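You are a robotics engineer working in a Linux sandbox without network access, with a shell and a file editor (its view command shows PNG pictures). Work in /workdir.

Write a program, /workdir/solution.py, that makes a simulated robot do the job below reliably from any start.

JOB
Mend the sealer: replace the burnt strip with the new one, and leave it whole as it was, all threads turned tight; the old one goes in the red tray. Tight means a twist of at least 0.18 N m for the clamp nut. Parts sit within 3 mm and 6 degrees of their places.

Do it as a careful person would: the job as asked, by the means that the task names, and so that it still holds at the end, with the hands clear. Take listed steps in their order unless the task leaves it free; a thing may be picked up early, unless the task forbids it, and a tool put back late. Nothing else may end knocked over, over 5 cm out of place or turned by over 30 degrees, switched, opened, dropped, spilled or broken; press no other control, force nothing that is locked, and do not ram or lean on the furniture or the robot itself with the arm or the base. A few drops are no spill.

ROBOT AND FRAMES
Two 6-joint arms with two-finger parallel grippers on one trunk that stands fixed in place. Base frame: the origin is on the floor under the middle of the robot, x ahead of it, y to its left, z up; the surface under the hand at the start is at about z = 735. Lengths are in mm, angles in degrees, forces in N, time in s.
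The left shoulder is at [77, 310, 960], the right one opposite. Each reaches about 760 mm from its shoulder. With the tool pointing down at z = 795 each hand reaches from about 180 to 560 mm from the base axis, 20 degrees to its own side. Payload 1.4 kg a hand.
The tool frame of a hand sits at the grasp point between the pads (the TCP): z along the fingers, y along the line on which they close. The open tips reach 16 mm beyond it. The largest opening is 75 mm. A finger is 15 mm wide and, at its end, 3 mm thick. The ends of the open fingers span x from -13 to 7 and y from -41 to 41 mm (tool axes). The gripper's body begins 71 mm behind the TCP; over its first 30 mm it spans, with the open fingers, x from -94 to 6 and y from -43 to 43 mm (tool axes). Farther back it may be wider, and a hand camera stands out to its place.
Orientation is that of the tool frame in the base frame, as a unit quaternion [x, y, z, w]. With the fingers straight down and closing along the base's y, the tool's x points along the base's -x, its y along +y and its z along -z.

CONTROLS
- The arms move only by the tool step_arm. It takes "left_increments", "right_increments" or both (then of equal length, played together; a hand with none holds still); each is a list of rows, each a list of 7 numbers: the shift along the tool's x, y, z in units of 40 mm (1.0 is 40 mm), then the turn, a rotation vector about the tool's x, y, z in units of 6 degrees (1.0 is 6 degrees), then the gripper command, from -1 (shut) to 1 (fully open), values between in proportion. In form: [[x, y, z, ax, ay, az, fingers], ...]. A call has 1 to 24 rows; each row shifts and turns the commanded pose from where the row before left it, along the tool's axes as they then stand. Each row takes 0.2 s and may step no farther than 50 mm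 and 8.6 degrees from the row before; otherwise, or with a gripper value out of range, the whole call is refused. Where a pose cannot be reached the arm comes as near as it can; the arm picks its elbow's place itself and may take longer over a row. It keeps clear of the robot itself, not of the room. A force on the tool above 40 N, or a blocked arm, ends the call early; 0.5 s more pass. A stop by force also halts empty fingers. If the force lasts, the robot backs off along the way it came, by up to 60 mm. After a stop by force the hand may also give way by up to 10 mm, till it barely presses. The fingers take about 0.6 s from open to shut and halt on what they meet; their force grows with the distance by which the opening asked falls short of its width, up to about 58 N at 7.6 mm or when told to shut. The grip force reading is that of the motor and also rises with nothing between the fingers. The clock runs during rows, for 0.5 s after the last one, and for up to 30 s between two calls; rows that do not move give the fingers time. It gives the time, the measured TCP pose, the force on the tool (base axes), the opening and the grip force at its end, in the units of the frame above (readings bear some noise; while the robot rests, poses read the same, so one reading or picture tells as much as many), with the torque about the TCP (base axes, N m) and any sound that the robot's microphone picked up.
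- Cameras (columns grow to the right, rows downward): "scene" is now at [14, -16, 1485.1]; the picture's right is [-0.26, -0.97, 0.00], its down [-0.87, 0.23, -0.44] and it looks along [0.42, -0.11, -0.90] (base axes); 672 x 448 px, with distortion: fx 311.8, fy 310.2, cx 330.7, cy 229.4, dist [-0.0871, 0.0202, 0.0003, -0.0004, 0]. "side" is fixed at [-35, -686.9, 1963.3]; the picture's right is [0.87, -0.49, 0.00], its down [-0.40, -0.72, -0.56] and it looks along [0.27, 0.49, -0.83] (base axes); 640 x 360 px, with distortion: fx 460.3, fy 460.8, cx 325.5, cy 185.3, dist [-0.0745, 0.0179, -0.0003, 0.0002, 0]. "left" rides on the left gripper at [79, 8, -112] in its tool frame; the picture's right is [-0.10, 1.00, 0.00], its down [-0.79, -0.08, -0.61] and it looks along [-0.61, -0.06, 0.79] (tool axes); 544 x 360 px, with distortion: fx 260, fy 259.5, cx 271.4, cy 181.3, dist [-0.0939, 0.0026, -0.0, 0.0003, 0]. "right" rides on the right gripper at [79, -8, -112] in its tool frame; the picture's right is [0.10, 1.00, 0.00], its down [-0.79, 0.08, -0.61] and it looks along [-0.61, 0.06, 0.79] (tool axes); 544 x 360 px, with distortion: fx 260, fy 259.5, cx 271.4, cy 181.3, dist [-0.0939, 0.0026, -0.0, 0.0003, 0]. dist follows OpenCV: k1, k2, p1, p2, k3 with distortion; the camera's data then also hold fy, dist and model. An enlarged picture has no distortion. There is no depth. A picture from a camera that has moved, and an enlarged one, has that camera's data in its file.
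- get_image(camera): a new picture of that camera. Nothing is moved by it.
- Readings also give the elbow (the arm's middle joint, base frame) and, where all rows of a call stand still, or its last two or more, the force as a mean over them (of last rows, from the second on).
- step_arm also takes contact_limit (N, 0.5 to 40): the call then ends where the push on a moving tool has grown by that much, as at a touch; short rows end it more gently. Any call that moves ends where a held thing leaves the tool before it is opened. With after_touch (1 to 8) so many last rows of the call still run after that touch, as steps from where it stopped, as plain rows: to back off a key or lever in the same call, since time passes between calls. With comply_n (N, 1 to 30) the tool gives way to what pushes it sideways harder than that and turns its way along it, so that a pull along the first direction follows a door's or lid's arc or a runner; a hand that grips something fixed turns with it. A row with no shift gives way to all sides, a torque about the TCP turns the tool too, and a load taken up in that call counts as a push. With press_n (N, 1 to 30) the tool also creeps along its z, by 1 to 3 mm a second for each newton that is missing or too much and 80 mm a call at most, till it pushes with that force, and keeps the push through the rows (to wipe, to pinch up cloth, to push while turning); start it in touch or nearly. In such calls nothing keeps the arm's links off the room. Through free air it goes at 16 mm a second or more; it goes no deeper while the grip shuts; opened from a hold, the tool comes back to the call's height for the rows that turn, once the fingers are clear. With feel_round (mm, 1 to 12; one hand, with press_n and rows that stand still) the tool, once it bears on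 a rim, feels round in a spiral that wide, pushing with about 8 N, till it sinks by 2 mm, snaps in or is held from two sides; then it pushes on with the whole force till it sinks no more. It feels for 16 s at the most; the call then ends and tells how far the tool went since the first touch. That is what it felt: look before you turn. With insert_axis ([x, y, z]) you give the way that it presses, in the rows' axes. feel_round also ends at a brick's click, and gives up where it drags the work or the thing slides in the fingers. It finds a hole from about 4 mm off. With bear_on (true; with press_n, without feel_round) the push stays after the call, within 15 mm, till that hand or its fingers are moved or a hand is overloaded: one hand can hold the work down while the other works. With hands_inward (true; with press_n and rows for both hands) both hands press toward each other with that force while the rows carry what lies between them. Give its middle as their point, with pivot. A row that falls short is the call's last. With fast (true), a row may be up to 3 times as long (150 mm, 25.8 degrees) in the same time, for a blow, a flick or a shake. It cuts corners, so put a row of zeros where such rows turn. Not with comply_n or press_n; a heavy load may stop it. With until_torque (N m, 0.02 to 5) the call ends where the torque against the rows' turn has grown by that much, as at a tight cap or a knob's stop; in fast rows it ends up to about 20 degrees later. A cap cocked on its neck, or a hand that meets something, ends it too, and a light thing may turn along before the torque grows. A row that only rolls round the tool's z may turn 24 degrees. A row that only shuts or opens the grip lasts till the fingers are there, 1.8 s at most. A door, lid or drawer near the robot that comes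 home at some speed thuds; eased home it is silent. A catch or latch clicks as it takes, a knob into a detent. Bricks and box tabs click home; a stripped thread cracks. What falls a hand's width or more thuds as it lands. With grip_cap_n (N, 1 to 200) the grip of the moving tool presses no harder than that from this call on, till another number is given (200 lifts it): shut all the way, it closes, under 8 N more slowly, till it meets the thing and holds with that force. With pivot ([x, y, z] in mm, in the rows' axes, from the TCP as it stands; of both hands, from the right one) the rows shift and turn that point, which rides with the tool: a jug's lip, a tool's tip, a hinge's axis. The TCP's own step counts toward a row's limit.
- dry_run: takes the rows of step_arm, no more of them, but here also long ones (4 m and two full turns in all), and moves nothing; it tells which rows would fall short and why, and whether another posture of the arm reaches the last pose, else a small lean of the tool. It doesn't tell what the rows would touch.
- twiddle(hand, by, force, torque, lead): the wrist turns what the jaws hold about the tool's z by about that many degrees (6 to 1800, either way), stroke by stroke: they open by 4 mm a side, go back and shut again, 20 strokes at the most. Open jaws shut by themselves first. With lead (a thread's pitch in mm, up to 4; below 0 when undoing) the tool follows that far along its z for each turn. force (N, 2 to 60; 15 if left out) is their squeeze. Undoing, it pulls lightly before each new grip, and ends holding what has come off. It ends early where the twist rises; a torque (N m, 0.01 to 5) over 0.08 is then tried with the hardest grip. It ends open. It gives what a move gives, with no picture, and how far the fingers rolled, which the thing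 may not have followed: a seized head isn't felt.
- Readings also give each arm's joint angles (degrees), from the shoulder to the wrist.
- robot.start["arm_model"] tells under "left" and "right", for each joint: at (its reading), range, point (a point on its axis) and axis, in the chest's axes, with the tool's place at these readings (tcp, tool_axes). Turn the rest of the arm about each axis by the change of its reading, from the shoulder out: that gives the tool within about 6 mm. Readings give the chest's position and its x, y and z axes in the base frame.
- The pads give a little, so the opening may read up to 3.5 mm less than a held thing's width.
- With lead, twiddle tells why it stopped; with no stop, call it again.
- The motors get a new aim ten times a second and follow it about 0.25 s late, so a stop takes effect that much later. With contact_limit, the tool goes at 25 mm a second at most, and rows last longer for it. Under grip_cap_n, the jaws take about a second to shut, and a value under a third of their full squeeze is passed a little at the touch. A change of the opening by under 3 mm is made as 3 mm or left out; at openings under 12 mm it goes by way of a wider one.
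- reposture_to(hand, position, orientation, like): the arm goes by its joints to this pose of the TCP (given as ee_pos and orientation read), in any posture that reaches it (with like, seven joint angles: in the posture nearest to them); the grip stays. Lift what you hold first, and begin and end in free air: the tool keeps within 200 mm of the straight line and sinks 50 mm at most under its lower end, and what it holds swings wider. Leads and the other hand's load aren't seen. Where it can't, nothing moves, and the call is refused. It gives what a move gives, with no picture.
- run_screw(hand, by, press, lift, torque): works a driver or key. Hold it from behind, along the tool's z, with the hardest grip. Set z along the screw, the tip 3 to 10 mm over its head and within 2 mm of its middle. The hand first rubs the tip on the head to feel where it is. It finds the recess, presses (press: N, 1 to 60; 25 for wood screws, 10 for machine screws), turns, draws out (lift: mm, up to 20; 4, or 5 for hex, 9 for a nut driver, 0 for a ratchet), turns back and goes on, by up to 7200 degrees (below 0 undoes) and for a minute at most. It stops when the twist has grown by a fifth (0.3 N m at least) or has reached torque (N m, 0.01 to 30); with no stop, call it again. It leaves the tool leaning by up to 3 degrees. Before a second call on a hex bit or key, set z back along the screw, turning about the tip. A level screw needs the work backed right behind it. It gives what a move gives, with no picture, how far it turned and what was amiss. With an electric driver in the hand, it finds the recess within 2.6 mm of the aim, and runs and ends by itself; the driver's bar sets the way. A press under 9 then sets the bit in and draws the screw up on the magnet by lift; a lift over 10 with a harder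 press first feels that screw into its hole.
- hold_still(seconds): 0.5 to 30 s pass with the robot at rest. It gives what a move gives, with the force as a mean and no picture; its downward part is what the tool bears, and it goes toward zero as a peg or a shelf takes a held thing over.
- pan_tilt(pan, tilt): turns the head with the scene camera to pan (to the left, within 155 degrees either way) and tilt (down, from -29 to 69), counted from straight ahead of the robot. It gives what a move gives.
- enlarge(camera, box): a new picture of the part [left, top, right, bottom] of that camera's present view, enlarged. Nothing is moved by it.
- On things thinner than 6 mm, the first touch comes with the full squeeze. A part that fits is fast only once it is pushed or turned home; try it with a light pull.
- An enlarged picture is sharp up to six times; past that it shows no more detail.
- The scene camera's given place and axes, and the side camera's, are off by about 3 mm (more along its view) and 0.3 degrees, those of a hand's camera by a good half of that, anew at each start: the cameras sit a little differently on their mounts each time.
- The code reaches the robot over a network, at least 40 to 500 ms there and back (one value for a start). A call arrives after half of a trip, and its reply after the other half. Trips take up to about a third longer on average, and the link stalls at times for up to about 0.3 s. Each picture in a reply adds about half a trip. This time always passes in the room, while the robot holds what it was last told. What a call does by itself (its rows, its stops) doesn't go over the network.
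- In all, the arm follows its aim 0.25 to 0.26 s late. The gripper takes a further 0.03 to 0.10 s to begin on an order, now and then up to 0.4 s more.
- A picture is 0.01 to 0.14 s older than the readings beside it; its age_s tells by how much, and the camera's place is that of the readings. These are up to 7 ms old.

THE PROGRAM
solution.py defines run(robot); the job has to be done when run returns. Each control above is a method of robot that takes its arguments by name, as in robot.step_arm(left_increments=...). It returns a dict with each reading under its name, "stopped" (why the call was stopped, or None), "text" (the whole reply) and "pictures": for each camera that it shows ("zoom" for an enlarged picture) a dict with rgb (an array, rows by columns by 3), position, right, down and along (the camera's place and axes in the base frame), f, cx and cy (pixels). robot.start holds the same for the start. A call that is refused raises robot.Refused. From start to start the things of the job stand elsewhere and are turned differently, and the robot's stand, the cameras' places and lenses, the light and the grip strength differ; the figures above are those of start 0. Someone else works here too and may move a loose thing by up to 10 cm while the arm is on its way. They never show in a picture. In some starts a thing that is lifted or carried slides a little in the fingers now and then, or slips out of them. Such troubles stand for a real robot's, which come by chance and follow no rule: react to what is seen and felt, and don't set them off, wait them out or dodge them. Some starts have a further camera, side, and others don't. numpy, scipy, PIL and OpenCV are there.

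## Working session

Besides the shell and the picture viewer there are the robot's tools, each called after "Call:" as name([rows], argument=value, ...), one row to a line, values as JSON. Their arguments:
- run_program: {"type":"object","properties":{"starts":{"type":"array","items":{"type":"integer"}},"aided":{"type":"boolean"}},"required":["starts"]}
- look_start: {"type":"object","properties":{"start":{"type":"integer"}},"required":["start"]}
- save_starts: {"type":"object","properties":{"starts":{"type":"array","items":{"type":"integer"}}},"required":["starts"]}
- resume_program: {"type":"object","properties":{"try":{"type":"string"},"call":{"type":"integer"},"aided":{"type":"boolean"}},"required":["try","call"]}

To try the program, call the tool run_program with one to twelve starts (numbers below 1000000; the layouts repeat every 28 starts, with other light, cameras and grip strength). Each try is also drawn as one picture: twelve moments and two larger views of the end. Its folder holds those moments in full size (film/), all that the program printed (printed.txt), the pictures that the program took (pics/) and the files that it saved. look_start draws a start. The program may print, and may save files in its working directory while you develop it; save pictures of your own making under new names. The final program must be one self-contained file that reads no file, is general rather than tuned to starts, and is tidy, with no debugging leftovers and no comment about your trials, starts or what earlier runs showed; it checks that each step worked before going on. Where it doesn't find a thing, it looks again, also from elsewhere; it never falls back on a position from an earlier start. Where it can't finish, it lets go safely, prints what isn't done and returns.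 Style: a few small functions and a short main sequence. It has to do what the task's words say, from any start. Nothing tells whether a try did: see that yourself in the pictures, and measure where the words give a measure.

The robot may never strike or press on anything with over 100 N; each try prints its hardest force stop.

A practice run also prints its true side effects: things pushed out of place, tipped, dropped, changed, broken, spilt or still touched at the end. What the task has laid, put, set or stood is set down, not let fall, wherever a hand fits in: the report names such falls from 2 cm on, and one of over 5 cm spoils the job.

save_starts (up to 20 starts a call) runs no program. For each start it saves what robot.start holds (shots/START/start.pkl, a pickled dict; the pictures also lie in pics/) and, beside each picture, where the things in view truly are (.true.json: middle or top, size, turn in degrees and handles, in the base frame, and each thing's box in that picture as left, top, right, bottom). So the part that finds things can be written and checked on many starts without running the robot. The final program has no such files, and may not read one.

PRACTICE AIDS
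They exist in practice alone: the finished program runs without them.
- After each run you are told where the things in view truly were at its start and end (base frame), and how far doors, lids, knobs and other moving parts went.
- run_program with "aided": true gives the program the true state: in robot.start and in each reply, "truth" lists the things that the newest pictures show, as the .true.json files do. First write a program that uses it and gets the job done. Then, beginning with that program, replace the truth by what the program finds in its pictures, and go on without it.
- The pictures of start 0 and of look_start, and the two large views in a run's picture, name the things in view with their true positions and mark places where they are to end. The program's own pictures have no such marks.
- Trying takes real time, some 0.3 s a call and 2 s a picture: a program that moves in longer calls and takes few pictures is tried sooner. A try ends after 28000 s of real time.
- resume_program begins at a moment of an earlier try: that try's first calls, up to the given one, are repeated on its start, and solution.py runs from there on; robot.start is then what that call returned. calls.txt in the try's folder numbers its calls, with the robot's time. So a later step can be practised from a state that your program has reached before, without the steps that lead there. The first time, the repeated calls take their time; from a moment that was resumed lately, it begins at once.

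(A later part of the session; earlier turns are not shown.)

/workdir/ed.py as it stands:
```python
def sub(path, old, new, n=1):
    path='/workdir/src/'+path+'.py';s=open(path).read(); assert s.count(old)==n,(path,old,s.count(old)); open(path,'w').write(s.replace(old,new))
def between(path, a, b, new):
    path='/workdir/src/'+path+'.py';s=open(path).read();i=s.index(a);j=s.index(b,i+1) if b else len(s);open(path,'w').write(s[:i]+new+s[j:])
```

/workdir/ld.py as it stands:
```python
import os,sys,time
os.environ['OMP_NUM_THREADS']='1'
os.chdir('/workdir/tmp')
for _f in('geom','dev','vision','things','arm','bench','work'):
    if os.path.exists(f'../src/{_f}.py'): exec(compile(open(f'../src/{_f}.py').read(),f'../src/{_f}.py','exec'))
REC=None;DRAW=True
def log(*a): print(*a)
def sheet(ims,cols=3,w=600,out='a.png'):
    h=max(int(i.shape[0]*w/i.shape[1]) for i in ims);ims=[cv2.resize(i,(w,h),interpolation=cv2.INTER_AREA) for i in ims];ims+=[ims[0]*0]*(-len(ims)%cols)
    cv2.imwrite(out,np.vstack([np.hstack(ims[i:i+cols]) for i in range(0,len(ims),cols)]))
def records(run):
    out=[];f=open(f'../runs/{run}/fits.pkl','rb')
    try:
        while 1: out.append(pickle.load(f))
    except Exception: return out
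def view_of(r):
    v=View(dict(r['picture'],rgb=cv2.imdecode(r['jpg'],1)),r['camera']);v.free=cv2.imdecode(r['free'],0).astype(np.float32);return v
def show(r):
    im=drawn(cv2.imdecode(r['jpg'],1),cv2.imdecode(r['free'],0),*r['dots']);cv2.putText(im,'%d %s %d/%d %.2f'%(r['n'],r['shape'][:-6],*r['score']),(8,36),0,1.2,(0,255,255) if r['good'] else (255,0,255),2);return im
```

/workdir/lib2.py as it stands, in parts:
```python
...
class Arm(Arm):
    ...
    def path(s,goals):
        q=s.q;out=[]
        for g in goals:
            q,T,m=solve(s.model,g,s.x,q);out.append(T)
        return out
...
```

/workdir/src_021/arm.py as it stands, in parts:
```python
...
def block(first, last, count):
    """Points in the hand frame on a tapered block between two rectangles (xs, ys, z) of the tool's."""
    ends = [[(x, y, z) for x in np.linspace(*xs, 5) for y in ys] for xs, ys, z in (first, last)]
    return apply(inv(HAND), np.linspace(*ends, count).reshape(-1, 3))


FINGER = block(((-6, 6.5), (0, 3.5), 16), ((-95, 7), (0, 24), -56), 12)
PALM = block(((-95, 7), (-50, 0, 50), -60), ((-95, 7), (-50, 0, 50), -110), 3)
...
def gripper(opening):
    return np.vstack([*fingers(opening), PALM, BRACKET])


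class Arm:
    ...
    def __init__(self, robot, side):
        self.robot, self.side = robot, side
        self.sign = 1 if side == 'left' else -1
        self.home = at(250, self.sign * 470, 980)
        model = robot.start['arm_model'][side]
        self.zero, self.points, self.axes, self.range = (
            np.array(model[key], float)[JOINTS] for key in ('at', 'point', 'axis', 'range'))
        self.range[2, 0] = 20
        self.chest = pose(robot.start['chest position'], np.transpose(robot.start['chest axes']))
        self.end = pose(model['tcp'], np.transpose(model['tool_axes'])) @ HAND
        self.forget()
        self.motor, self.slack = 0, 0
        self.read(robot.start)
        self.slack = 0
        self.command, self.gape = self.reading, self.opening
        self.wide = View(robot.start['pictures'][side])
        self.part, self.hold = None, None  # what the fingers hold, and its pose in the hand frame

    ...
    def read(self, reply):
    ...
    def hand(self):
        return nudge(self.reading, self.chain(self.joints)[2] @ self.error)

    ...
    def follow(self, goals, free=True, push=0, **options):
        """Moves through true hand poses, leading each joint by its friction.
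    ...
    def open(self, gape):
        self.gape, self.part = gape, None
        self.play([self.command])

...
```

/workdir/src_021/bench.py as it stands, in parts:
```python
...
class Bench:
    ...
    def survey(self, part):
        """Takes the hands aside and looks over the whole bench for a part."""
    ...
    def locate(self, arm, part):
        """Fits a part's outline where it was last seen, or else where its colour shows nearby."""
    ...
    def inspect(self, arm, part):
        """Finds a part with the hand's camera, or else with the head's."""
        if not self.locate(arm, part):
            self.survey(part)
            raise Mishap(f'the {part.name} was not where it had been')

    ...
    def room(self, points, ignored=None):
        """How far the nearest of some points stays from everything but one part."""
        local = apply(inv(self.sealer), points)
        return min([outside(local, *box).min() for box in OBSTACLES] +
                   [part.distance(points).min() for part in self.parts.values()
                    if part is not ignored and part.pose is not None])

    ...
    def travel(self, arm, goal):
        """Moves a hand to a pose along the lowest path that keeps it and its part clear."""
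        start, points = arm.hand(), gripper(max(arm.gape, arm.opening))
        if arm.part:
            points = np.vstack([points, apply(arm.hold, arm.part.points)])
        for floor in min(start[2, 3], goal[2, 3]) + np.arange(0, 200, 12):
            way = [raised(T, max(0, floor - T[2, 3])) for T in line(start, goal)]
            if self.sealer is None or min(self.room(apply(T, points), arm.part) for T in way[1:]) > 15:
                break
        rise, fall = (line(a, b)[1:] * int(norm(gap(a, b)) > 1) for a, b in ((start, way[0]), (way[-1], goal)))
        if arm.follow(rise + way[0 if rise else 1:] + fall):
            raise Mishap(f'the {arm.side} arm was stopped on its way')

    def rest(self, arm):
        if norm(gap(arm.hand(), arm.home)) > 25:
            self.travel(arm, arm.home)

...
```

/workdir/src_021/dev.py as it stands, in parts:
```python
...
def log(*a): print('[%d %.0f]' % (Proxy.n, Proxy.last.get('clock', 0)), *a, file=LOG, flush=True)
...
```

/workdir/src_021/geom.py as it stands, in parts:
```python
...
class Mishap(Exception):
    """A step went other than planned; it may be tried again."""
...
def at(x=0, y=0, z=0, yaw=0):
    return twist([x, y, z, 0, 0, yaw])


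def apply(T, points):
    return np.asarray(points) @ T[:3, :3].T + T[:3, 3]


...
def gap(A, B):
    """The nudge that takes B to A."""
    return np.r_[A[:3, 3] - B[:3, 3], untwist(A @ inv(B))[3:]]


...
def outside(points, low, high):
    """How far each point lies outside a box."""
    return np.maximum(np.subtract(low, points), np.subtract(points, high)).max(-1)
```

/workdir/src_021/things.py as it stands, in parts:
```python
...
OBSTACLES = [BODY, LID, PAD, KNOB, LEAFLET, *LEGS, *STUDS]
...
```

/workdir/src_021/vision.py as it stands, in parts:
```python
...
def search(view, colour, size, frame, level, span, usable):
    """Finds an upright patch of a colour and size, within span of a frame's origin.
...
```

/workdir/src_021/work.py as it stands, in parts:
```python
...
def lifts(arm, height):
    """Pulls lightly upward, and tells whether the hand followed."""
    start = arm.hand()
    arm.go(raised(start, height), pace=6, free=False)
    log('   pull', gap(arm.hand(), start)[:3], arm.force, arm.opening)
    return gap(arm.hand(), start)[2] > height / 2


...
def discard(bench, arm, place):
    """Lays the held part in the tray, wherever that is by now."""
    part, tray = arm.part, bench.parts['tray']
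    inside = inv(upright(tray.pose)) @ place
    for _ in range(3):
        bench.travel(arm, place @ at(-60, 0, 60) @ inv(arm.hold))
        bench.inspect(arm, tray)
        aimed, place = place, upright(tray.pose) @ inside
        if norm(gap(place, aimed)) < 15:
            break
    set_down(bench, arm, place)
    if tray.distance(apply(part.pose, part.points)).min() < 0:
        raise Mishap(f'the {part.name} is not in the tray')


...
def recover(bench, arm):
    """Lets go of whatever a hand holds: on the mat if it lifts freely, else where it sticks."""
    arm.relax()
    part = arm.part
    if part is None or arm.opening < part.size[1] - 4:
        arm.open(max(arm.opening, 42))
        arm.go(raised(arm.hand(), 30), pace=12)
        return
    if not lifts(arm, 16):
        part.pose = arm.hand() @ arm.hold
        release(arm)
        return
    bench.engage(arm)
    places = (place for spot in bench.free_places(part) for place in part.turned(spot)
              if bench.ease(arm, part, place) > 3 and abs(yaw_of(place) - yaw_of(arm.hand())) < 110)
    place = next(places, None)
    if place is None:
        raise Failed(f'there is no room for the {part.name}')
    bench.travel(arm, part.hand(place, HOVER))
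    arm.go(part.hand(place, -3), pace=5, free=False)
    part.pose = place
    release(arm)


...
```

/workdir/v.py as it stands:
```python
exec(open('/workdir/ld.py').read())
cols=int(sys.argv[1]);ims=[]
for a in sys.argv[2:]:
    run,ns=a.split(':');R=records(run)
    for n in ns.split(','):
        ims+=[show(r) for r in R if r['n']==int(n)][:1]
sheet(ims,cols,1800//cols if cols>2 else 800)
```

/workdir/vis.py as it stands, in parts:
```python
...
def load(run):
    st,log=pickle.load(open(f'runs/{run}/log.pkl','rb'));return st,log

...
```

View /workdir/tmp/a.png

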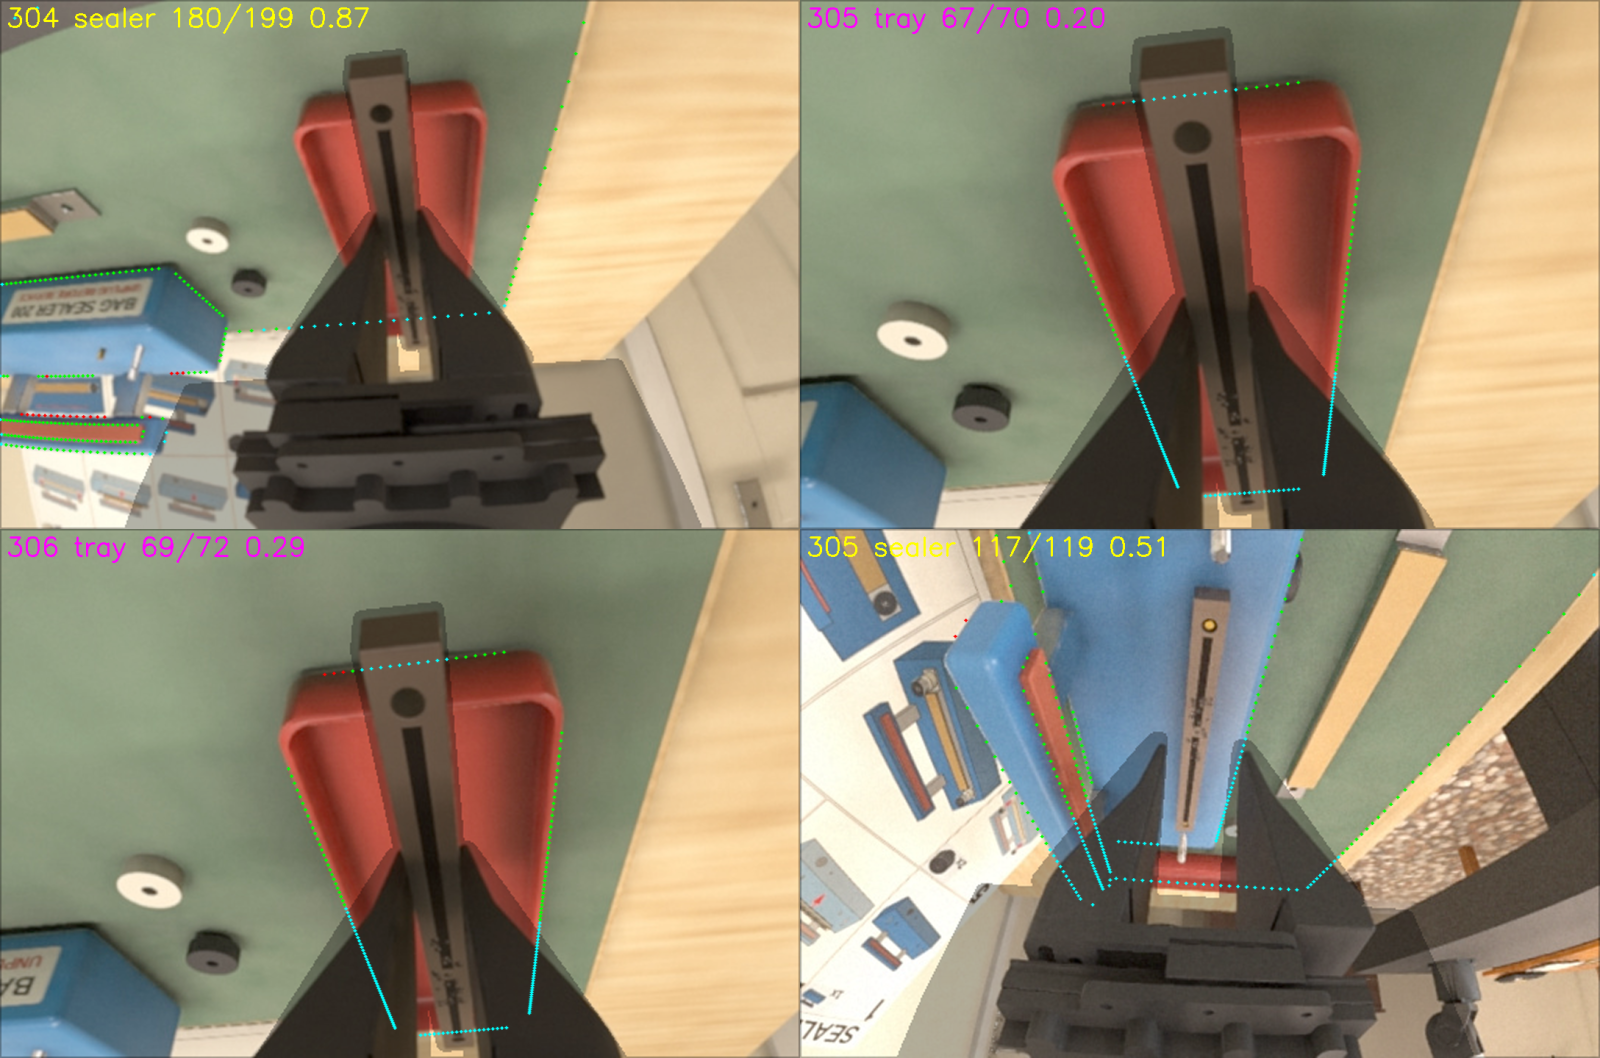

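```bash
cd /workdir && cat > t21.py <<'EOF'
exec(open('/workdir/ld.py').read())
import re
out=pickle.load(open('runs/022_start0/map.pkl','rb'))
G=gripper(37.5)
def room(T,boxes): return min(outside(apply(T,G),*b).min() for b in boxes)
for boxes in ([((-300,-460,0),(165,460,830)),((-100,-370,830),(125,370,1060))],[((-300,-460,0),(175,460,845)),((-100,-380,830),(135,380,1030))]):
    bad=[];free=[]
    for yaw,z,y,xs,text in out:
        m=re.search(r'row (\d+): ([^;]*);',text)
        if m and 'body' in m.group(2) and int(m.group(1))>=3:
            x=xs[int(m.group(1))-3]; bad.append((room(at(x,y,z,yaw),boxes),yaw,z,y,x))
    bad.sort(reverse=True); print(np.array(bad[:12])); print(np.percentile([b[0] for b in bad],[10,50,90]))
    print('tray', room(at(335,180,758),boxes), 'home', room(at(320,480,980),boxes), 'view', room(at(265,183,816),boxes), room(at(265,383,816),boxes), room(at(265,283,816),boxes))
EOF
python3 t21.py
```

```text
Traceback (most recent call last):
  File "/workdir/t21.py", line 3, in <module>
    out=pickle.load(open('runs/022_start0/map.pkl','rb'))
                    ~~~~^^^^^^^^^^^^^^^^^^^^^^^^^^^^^^^^
FileNotFoundError: [Errno 2] No such file or directory: 'runs/022_start0/map.pkl'
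```

```bash
cd /workdir && cat ld.py ed.py summ.sh && sed -i "s#open('runs/#open('/workdir/runs/#" t21.py && python3 t21.py
```

```text
import os,sys,time
os.environ['OMP_NUM_THREADS']='1'
os.chdir('/workdir/tmp')
for _f in('geom','dev','vision','things','arm','bench','work'):
    if os.path.exists(f'../src/{_f}.py'): exec(compile(open(f'../src/{_f}.py').read(),f'../src/{_f}.py','exec'))
REC=None;DRAW=True
def log(*a): print(*a)
def sheet(ims,cols=3,w=600,out='a.png'):
    h=max(int(i.shape[0]*w/i.shape[1]) for i in ims);ims=[cv2.resize(i,(w,h),interpolation=cv2.INTER_AREA) for i in ims];ims+=[ims[0]*0]*(-len(ims)%cols)
    cv2.imwrite(out,np.vstack([np.hstack(ims[i:i+cols]) for i in range(0,len(ims),cols)]))
def records(run):
    out=[];f=open(f'../runs/{run}/fits.pkl','rb')
    try:
        while 1: out.append(pickle.load(f))
    except Exception: return out
def view_of(r):
    v=View(dict(r['picture'],rgb=cv2.imdecode(r['jpg'],1)),r['camera']);v.free=cv2.imdecode(r['free'],0).astype(np.float32);return v
def show(r):
    im=drawn(cv2.imdecode(r['jpg'],1),cv2.imdecode(r['free'],0),*r['dots']);cv2.putText(im,'%d %s %d/%d %.2f'%(r['n'],r['shape'][:-6],*r['score']),(8,36),0,1.2,(0,255,255) if r['good'] else (255,0,255),2);return im
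def sub(path, old, new, n=1):
    path='/workdir/src/'+path+'.py';s=open(path).read(); assert s.count(old)==n,(path,old,s.count(old)); open(path,'w').write(s.replace(old,new))
def between(path, a, b, new):
    path='/workdir/src/'+path+'.py';s=open(path).read();i=s.index(a);j=s.index(b,i+1) if b else len(s);open(path,'w').write(s[:i]+new+s[j:])
for d in runs/$1_start*; do s=${d##*start}; echo "== $s  wiggles $(grep -c wiggle $d/log.txt) twist $(grep twist $d/log.txt | tr -d '[' | tr ']' ' ' | awk '{printf "%s ",$6}') BAD $(grep BAD $d/log.txt | awk '{printf "%s:%s ", substr($1,2), substr($4,1,4)}' | cut -c1-120)"; grep -E 'MISHAP|FAILED|CRASH|SOUND|INSERTED.* [1-9]$' $d/log.txt | cut -c1-130;  grep STOP $d/log.txt | grep -v 'torque grew' | cut -c1-130; done
[[  12.16  105.    750.    380.    232.  ]
 [  12.16  105.    750.    320.    232.  ]
 [  12.16 -105.    750.    320.    232.  ]
 [  12.16 -105.    750.    260.    232.  ]
 [  12.16 -105.    750.    200.    232.  ]
 [  12.16 -105.    750.    100.    232.  ]
 [  12.16 -105.    750.      0.    232.  ]
 [  12.16 -105.    750.   -100.    232.  ]
 [   8.73  105.    810.    440.    204.  ]
 [   8.73  105.    810.    380.    204.  ]
 [   8.73  105.    810.    320.    204.  ]
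 [   8.73 -105.    810.    260.    204.  ]]
[-58.77 -12.62   8.73]
tray 29.283007585547466 home 80.0 view -8.602666108068007 -8.602666108068007 -8.602666108068007
[[   0.19  105.    750.    380.    232.  ]
 [   0.19  105.    750.    320.    232.  ]
 [   0.19 -105.    750.    320.    232.  ]
 [   0.19 -105.    750.    260.    232.  ]
 [   0.19 -105.    750.    200.    232.  ]
 [   0.19 -105.    750.    100.    232.  ]
 [   0.19 -105.    750.      0.    232.  ]
 [   0.19 -105.    750.   -100.    232.  ]
 [  -2.57   90.    810.    440.    204.  ]
 [  -2.57   90.    810.    380.    204.  ]
 [  -2.57   90.    810.    320.    204.  ]
 [  -2.57   90.    810.    260.    204.  ]]
[-57.29 -21.46  -2.57]
tray 14.283007585547466 home 70.0 view -18.602666108068007 -18.602666108068007 -18.602666108068007
```

```bash
cd /workdir && for d in runs/02[01]_start*; do grep -B3 -A0 -E "MISHAP.*(moved|not where|slipped|missed)" $d/log.txt | grep -E "MISHAP|found|surveyed" | cut -c1-170 | sed "s#^#${d##*/} #"; done | head -70
```

```text
020_start10 [378 614]    surveyed cover [-168.03  -39.88  -58.      0.      0.     88.  ] ERR [-2. -1.  0.] yaw 0.0 TRUE [-166.  -39.  -58.] yaw -92.0 tilt 0
020_start10 [378 614] MISHAP the cover was not where it had been
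020_start3 [351 602]    found cover [-89.74 -64.5  -59.22  -0.02  -0.53 -90.33] False ERR [ 0.17 -2.38 -1.22] yaw -0.3 TRUE [-90. -62. -58.] yaw -90.0 tilt 0 slid 0.0
020_start3 [351 602] MISHAP the cover has been moved
020_start3 [468 741]    surveyed left collar [ -0.1  120.     0.    -0.    -0.   -90.05] ERR [ 1.   0.  -3.5] yaw 0.0 TRUE [ -1.  120.    3.5] yaw -89.0 tilt 0
020_start3 [468 741] MISHAP the left collar was not where it had been
020_start3 [507 781]    surveyed left collar [ -0.1  120.     0.    -0.    -0.   -90.05] ERR [ 1.   0.  -3.5] yaw 0.0 TRUE [ -1.  120.    3.5] yaw -89.0 tilt 0
020_start3 [507 781] MISHAP the left collar was not where it had been
020_start6 [346 560]    surveyed tray [-33.13 329.89 -58.     0.     0.    -0.  ] ERR [-2. -0.  0.] yaw -90.0 TRUE [-30. 330. -58.] yaw -90.0 tilt 0
020_start6 [346 560] MISHAP the tray was not where it had been
020_start6 [783 1103] MISHAP the fingers missed the left nut
020_start6 [798 1125] MISHAP the fingers missed the left nut
020_start6 [814 1148] MISHAP the fingers missed the left nut
020_start6 [829 1169] MISHAP the fingers missed the left nut
020_start6 [843 1189] MISHAP the fingers missed the left nut
020_start6 [860 1212] MISHAP the fingers missed the left nut
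020_start6 [877 1235] MISHAP the fingers missed the left nut
020_start6 [895 1259] MISHAP the fingers missed the left nut
021_start1 [592 891]    found right nut [ -33.74 -242.49  -58.      0.09    0.27   -0.15] False ERR [0.69 0.59 0.5 ] yaw 0.0 TRUE [ -35.  -243.   -58.5] yaw -151.0 tilt 0 slid -1.10
021_start1 [592 891] MISHAP the right nut has been moved
021_start215 [366 640]    surveyed cover [-179.9   -38.46  -58.      0.      0.    -88.  ] ERR [ 0. -1.  0.] yaw 0.0 TRUE [-180.  -37.  -58.] yaw -88.0 tilt 0
021_start215 [366 640] MISHAP the cover was not where it had been
021_start41 [500 704]    found left collar [-35.74 260.07 -58.     0.27  -0.46  -0.02] False ERR [1.32 1.06 0.5 ] yaw 0.0 TRUE [-37.  259.  -58.5] yaw -4.0 tilt 0 slid -0.16597087235
021_start41 [500 704] MISHAP the left collar has been moved
021_start474 [429 661]    found left collar [-115.01  149.66  -58.     -0.6    -0.44   -0.24] False ERR [-0.42 -0.79  0.5 ] yaw 0.0 TRUE [-114.   151.   -58.5] yaw -5.0 tilt 0 slid -1
021_start474 [429 661] MISHAP the left collar has been moved
```

```bash
cd /workdir && python3 - <<'EOF'
exec(open('ed.py').read())
sub('arm',"at(250, self.sign * 470, 980)","at(300, self.sign * 480, 980)")
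sub('arm',"""FINGER = block(""","""PEDESTAL, SHOULDER = ((-300, -460, 0), (170, 460, 835)), (77, 310, 960)  # the robot's own body
FINGER = block(""")
sub('bench',"""        return min([outside(local, *box).min() for box in OBSTACLES] +
""","""        shoulders = norm(abs(points) - SHOULDER, axis=1).min() - 50
        return min([shoulders, outside(points, *PEDESTAL).min()] +
                   [outside(local, *box).min() for box in OBSTACLES] +
""")
between('bench',"        if arm.follow(rise + way","    def rest(",'''        path = [start] + rise + way[0 if rise else 1:] + fall
        if arm.follow(path[1:]):
            reached = np.argmin([norm(gap(T, arm.hand())) for T in path])
            arm.follow(path[reached::-1][:4])
            raise Mishap(f'the {arm.side} arm was stopped on its way')

''')
sub('work',"""        bench.inspect(arm, tray)
""","""        if not bench.locate(arm, tray):
            bench.survey(tray)
""")
sub('work',"""    if not lifts(arm, 16):
        part.pose""","""    over_seat = norm(gap(arm.hand() @ arm.hold, bench.sealer @ part.seat)[:3]) < 25
    if not lifts(arm, 16) and over_seat:
        part.pose""")
EOF
cat t13.py; export OMP_NUM_THREADS=1; timeout 500 python3 t13.py 2>&1 | tail -100 | cut -c1-200
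```

```text
exec(open('/workdir/ld.py').read())
class Fake:
    def __init__(s,n): s.start=pickle.load(open(f'../shots/{n}/start.pkl','rb'))
seen=set()
for n in range(28):
    c=[t for t in json.load(open(f'../shots/{n}/pics/000_scene.true.json'))['things'] if t['name']=='strip cover'][0]['centre']
    if tuple(c) in seen: continue
    seen.add(tuple(c));b=Proxy.bench=Bench(Fake(n));b.sealer=S=at(c[0],c[1],804);t=time.time()
    for p in b.parts.values():
        if p.seat is not None:p.pose=S@p.seat
    b.parts['new strip'].pose=S@at(-135,-270,-50,90);b.parts['rests'].pose=S@at(-135,-270,-58,90);b.parts['tray'].pose=S@at(-30,330,-58)
    out=[]
    for name,where in STEPS:
        part=b.parts[name]
        for k in range(3):
            goal={'mat':lambda:None,'seat':lambda:S@part.seat,'tray':lambda:raised(b.parts['tray'].pose,4)}[where]()
            try: arm,st,pl,fin=b.plan(part,goal)
            except Failed as e: out.append('FAIL '+name);break
            txt='%s:%s %d>%d'%(''.join(w[0] for w in name.split()),arm.side[0].upper(),round(yaw_of(st)),round(yaw_of(pl)))+(' @%d,%d'%tuple(gap(pl,S)[:2].round()) if where=='mat' or not fin else '')+' e%d/%d'%(b.ease(arm,part,st),b.ease(arm,part,pl))
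            if part.threaded and where=='mat':
                lg=log;log=lambda*a:None;txt+=' [%d %d]'%strokes(b,arm,part)[1:];log=lg
            out.append(txt);part.pose=pl
            if fin:break
    print(n,c[:2],round(time.time()-t),'s',' | '.join(out))
0 [445.0, -50.0] 2 s rn:R 0>0 @0,-200 e16/16 [-80 100] | ln:L 0>0 @0,200 e15/16 [-105 70] | lc:L -90>0 @-60,200 e14/16 | rc:R 90>0 @-60,-200 e14/16 | c:R 90>90 @-100,0 e14/14 | bs:L -90>0 e13/17 | ns:
1 [395.0, 50.0] 2 s rn:R 0>0 @0,-200 e15/16 [-70 105] | ln:L 0>0 @0,200 e16/16 [-102 77] | lc:L -90>0 @-60,200 e14/16 | rc:R 90>0 @-60,-200 e14/16 | c:L -90>-90 @-100,0 e14/14 | bs:L -90>0 e14/17 | ns
2 [495.0, -50.0] 3 s rn:R 0>0 @0,-200 e16/16 [-80 100] | ln:L 0>0 @0,200 e15/16 [-105 55] | lc:L -90>0 @-60,200 e14/16 | rc:R 90>0 @-60,-200 e14/16 | c:R 90>90 @-100,0 e14/14 | bs:R 90>90 @-160,0 e14/
3 [445.0, 0.0] 2 s rn:R 0>0 @0,-200 e15/16 [-77 102] | ln:L 0>0 @0,200 e15/16 [-102 77] | lc:L -90>0 @-60,200 e14/16 | rc:R 90>0 @-60,-200 e14/16 | c:L -90>-90 @-100,0 e14/14 | bs:L -90>0 e13/17 | ns:
4 [445.0, -150.0] 5 s rn:R 0>0 @0,-200 e17/17 [-87 92] | ln:L 0>0 @0,200 e14/15 [-105 30] | lc:L -90>0 @-60,200 e13/15 | rc:R 90>0 @-60,-200 e15/17 | c:R 90>90 @-100,0 e15/15 | bs:R 90>90 @-160,0 e15/
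6 [495.0, -100.0] 6 s rn:R 0>0 @0,-200 e16/17 [-85 95] | ln:L 0>0 @0,200 e15/15 [-100 35] | lc:L -90>0 @-60,200 e13/15 | rc:R 90>0 @-60,-200 e15/17 | c:R 90>90 @-100,0 e14/14 | bs:R 90>90 @-160,0 e14/
7 [395.0, -150.0] 4 s rn:R 0>0 @0,-200 e17/17 [-87 92] | ln:L 0>0 @0,200 e14/15 [-105 50] | lc:L -90>0 @-60,200 e13/15 | rc:R 90>0 @-60,-200 e15/17 | c:R 90>90 @-100,0 e15/15 | bs:L -90>0 e11/16 | ns:
8 [495.0, 0.0] 2 s rn:R 0>0 @0,-200 e15/16 [-70 105] | ln:L 0>0 @0,200 e15/16 [-105 70] | lc:L -90>0 @-60,200 e14/16 | rc:R 90>0 @-60,-200 e14/16 | c:L -90>-90 @-100,0 e14/14 | bs:L -90>0 e13/17 | ns:
```

```bash
cd /workdir && grep -E "SOUND|slipped|not sit well" runs/01[6-9]_*/log.txt runs/02[01]_*/log.txt | cut -c1-150; for d in runs/02[01]_*; do python3 - $d <<'EOF'
import sys,re,numpy as np
L=open(sys.argv[1]+'/log.txt').read().split('\n');prev=None;out=[]
for l in L:
    if 'MOVE' in l: prev=None;name=l.split('MOVE')[1].split('[')[0]
    m=re.search(r'hold \[([^\]]*)\]',l)
    if m:
        v=np.array(m.group(1).split(),float)
        if prev is not None and abs(v-prev).max()>3: out.append((l.split(']')[0],name,(v-prev).round(1).tolist()))
        prev=v
if out: print(sys.argv[1],out[:4])
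EOF
done
```

```text
runs/018_start0/log.txt:[409 600] MISHAP the cover does not sit well in the fingers
runs/018_start0/log.txt:[536 717] MISHAP the left collar does not sit well in the fingers
runs/018_start0/log.txt:[577 767] MISHAP the left collar does not sit well in the fingers
runs/018_start0/log.txt:[623 811] MISHAP the left collar does not sit well in the fingers
runs/018_start0/log.txt:[670 856] MISHAP the left collar does not sit well in the fingers
runs/020_start20/log.txt:[474 634] MISHAP the left collar does not sit well in the fingers
runs/021_start102/log.txt:[368 657] SOUND ['heard: thud']
runs/021_start58/log.txt:[317 617] MISHAP the burnt strip does not sit well in the fingers
runs/020_start4 [('[565 776', ' right collar seat right ', [3.0, -0.8, 0.1, 0.2, 12.9, 0.0])]
runs/020_start8 [('[278 465', ' cover mat right ', [0.4, 0.2, -0.4, 0.1, 3.9, -0.0])]
runs/021_start2 [('[399 608', ' right collar seat right ', [0.3, 0.0, -0.5, 0.3, 3.5, 0.0])]
runs/021_start333 [('[333 567', ' new strip seat right ', [-0.2, -0.1, -0.2, 0.2, 3.8, 0.1])]
```

```bash
cd /workdir && awk '/MOVE burnt strip/{f=1} f' runs/021_start58/log.txt | cut -c1-200 | head -40; grep -B12 -A10 "565 776" runs/020_start4/log.txt | cut -c1-200; python3 v.py 3 021_start58:312,316,317,322,324,326
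```

```text
[302 589] MOVE burnt strip tray left [  0.   0. -90.] [-32.11 329.99  -0.  ] True
[304 601]    settle 0 [-1.7  -0.98 -0.36 -0.07  0.23 -0.08]
[305 601]    look [-0.96  0.83 -0.83 -0.02  0.01  0.3 ] tip [ 0.72 56.81 49.03] sd [0.17 0.44 0.24]
[307 605]    settle 2 [ 0.08  1.04 -1.83  0.21  0.25  0.18]
[308 605]    look [ 0.21  0.38  0.48  0.03  0.01 -0.03] tip [ 0.12 29.34 21.81] sd [0.15 0.27 0.15]
[314 613]    settle 5 [ 1.04 -0.6   1.96 -0.23 -0.18 -0.03]
[315 615]    squeeze 13.0
[316 617]    pull [ 0.93 -0.03 47.42] [-6.7  4.6 -0.7] 14.0
[317 617]    FIT strip_shape BAD 97 329 0.08
[317 617]    FIT strip_shape BAD 115 329 0.02
[317 617] MISHAP the burnt strip does not sit well in the fingers
[318 620] STOP stopped in row 1 (left hand): the held thing left the tool; the commanded pose is now the measured one ['clock: 620.1', "left joints allow a turn about the tool's z of: [60.0, -10.0]", 
[324 630]    search burnt strip [(array([-273.99,  -22.1 ,   90.  ]), 0.61), (array([ 4.,  4., 90.]), 0.7)]
[324 630]    surveyed burnt strip [ 4.  4.  0.  0.  0. 90.] ERR [ 4. -1. -9.] yaw 0.0 TRUE [0. 5. 9.] yaw -90.0 tilt 0
[324 630] MOVE burnt strip tray left [  4.   4. -90.] [-32.11 329.99  -0.  ] True
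[325 638]    settle 0 [ 1.27 -0.55  0.34 -0.5  -0.03 -0.32]
[326 638]    look [ 0.8  -0.89  1.86 -0.26 -0.19  0.03] tip [ 3.51 58.66 51.02] sd [0.17 0.45 0.25]
[327 638]    found burnt strip [  0.49   3.02   6.5    0.03   0.52 -90.22] False ERR [ 0.52 -2.01 -2.5 ] yaw -0.2 TRUE [0. 5. 9.] yaw -90.0 tilt 0 slid 0.0
[328 641]    settle 1 [-0.77 -0.97 -0.32  0.03  0.07  0.17]
[329 641]    look [-0.54  0.53 -1.04 -0.02  0.07 -0.04] tip [ 0.85 34.5  25.46] sd [0.15 0.3  0.17]
[330 641]    found burnt strip [  0.55   3.03   7.79  -0.35   0.35 -90.13] False ERR [ 0.59 -1.97 -1.21] yaw -0.1 TRUE [0. 5. 9.] yaw -90.0 tilt 0 slid 0.0
[336 650]    settle 5 [ 0.53 -1.83  1.8  -0.36 -0.27 -0.04]
[337 652]    squeeze 13.2
[338 654]    pull [ 1.77 -0.59 44.  ] [-6.8  3.9 -1.4] 13.2
[339 654]    hold [ 1.8   0.5   1.88  0.27 -0.25 -0.29] ERR [ 2.   -3.37 -0.79] yaw -0.4 TRUE [ 1.  5. 53.] yaw -90.0 tilt 1
[339 654] CHECKPOINT picked call 339
[341 659]    look [-1.81 -3.37 -0.13 -0.14  0.14 -0.45] tip [-125.06  324.37    5.48] sd [0.97 0.46 0.67]
[342 659]    found tray [-30.11 331.38 -55.87   0.01   0.03   0.1 ] False ERR [0.01 1.39 2.13] yaw -89.9 TRUE [-30. 330. -58.] yaw -90.0 tilt 0 slid 0.0
[344 662]    look [1.01 0.85 0.91 0.14 0.17 0.29] tip [-61.05 331.4   -6.74] sd [0.81 0.37 0.44]
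[345 662]    hold [ 1.53  0.52  2.28  0.39 -0.31 -0.32] ERR [ 0.65  0.39 -0.99] yaw -0.5 TRUE [-30. 332.  -8.] yaw 1.0 tilt 1
[347 666]    down [-0.97 -0.83 -2.48 -0.19  0.61  0.1 ] [-0.3  1.   2.5]
[352 672]    look [-0.9  -0.32 -0.05  0.1   0.17  0.1 ] tip [-72.67 329.72  -2.66] sd [0.88 0.4  0.5 ]
[353 672]    found burnt strip [-31.4  330.97 -53.56  -0.11  -0.26   0.49] False ERR [0.69 0.99 0.44] yaw 0.5 TRUE [-32. 330. -54.] yaw 0.0 tilt 0 slid 0.0
[353 672] CHECKPOINT moved burnt strip call 353
[353 672] MOVE new strip seat right [-131.9  -274.05   90.  ] [ 0.  0. 90.] True
[356 681]    settle 1 [-0.67 -0.57 -0.69  0.02  0.3  -0.1 ]
[357 681]    look [-2.07  1.66  1.14  0.46 -0.24  0.07] tip [-133.29 -326.82    1.33] sd [0.61 1.25 0.6 ]
[358 681]    found new strip [-134.68 -269.9   -50.37    0.38    0.31   90.09] False ERR [ 0.26  0.15 -0.37] yaw 0.1 TRUE [-135. -270.  -50.] yaw -90.0 tilt 0 slid 0.0
[360 686]    settle 2 [-0.73  0.89 -0.9  -0.07 -0.01  0.07]
[361 686]    look [-0.21 -0.8  -0.39 -0.03 -0.12  0.05] tip [-134.07 -301.59  -30.39] sd [0.61 1.09 0.62]
[548 763]    look [ 0.02 -0.09  0.02  0.02 -0.    0.01] tip [   1.18 -119.73   42.17] sd [0.16 0.41 0.17]
[549 763]    hold [ 0.13 -0.44  0.35  0.35 -0.77  0.  ] ERR [ 0.14  0.18 -0.48] yaw 0.0 TRUE [   0.  -120.    38.5] yaw -89.0 tilt 1
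[553 767]    settle 3 [ 1.3   0.46  1.17  0.06 -0.27 -0.02]
[554 767]    look [-0.48  0.    0.29 -0.01  0.03  0.02] tip [  -0.74 -120.32   34.26] sd [0.18 0.42 0.18]
[555 767]    hold [-0.08 -0.44  0.53  0.24 -0.66 -0.  ] ERR [ 0.26 -0.28 -0.25] yaw 0.0 TRUE [  -2.  -120.    30.5] yaw -89.0 tilt 1
[559 771]    settle 3 [ 0.09  0.71 -0.04  0.1  -0.07  0.05]
[560 771]    look [ 0.17  0.27  0.18  0.04  0.   -0.04] tip [   1.12 -120.5    35.18] sd [0.17 0.43 0.18]
[561 771]    hold [-0.15 -0.43  0.56  0.29 -0.73 -0.  ] ERR [ 0.12 -0.47 -0.27] yaw 0.0 TRUE [   0.  -120.    31.5] yaw -89.0 tilt 0
[561 771] ALIGNED right collar 3 [ 0.12 -0.48 27.23 -0.14  0.02 -0.07]
[561 771] CHECKPOINT aligned call 561
[563 774]    hold [ 0.09 -0.43  0.41  0.32 -0.62 -0.  ] ERR [ 1.03 -0.35 -0.13] yaw 0.0 TRUE [   0.  -120.    20.5] yaw -89.0 tilt 0
[563 774]    holes [ 0.34  1.04 16.37  0.34  1.04 16.37] [0.4 0.3 1.7]
[565 776]    FIT collar_shape BAD 39 76 0.18
[565 776]    hold [ 3.08 -1.18  0.47  0.52 12.24  0.03] ERR [-0.6  -3.53 -1.11] yaw 0.0 TRUE [   1.  -120.     4.5] yaw -89.0 tilt 0
[565 776]    holes [ 2.3   0.45 -0.48  2.3   0.45 -0.48] [1.5 0.2 4.5]
[565 776] INSERTED right collar 2
[570 781]    look [-0.08  0.64 -0.07 -0.02 -0.09  0.06] tip [   5.22 -119.44   52.25] sd [0.22 0.52 0.24]
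[571 781]    FIT collar_shape BAD 44 74 0.28
[571 781]    search right collar [(array([   0.87, -174.  ,    0.  ]), 0.59), (array([   0.63, -126.  ,    0.  ]), 0.87)]
[572 781]    found right collar [   1.26 -119.98    3.75   -0.53    0.06  -90.29] True ERR [-0.3   0.05  0.25] yaw 0.0 TRUE [   1.  -120.     3.5] yaw -89.0 tilt 0 slid -0.7321221062919676
[572 781] CHECKPOINT moved right collar call 572
[572 781] MOVE left collar seat left [-60.83 199.74  -0.29] [ -0.6  120.   -90.29] True
[574 790]    settle 0 [-0.38  1.55 -2.27  0.2  -0.04  0.41]
[575 790]    look [ 1.81  0.18  0.1  -0.16  0.22  0.1 ] tip [-58.63 198.37  -6.13] sd [0.51 0.7  0.47]
[576 790]    found left collar [-60.3  200.84 -58.     0.03  -0.06  -0.29] False ERR [0.69 0.13 0.5 ] yaw 0.0 TRUE [-60.  201.  -58.5] yaw -1.0 tilt 0 slid -0.5360901481764131
[577 792]    settle 1 [ 0.36 -0.74 -0.1  -0.08  0.04 -0.1 ]
```

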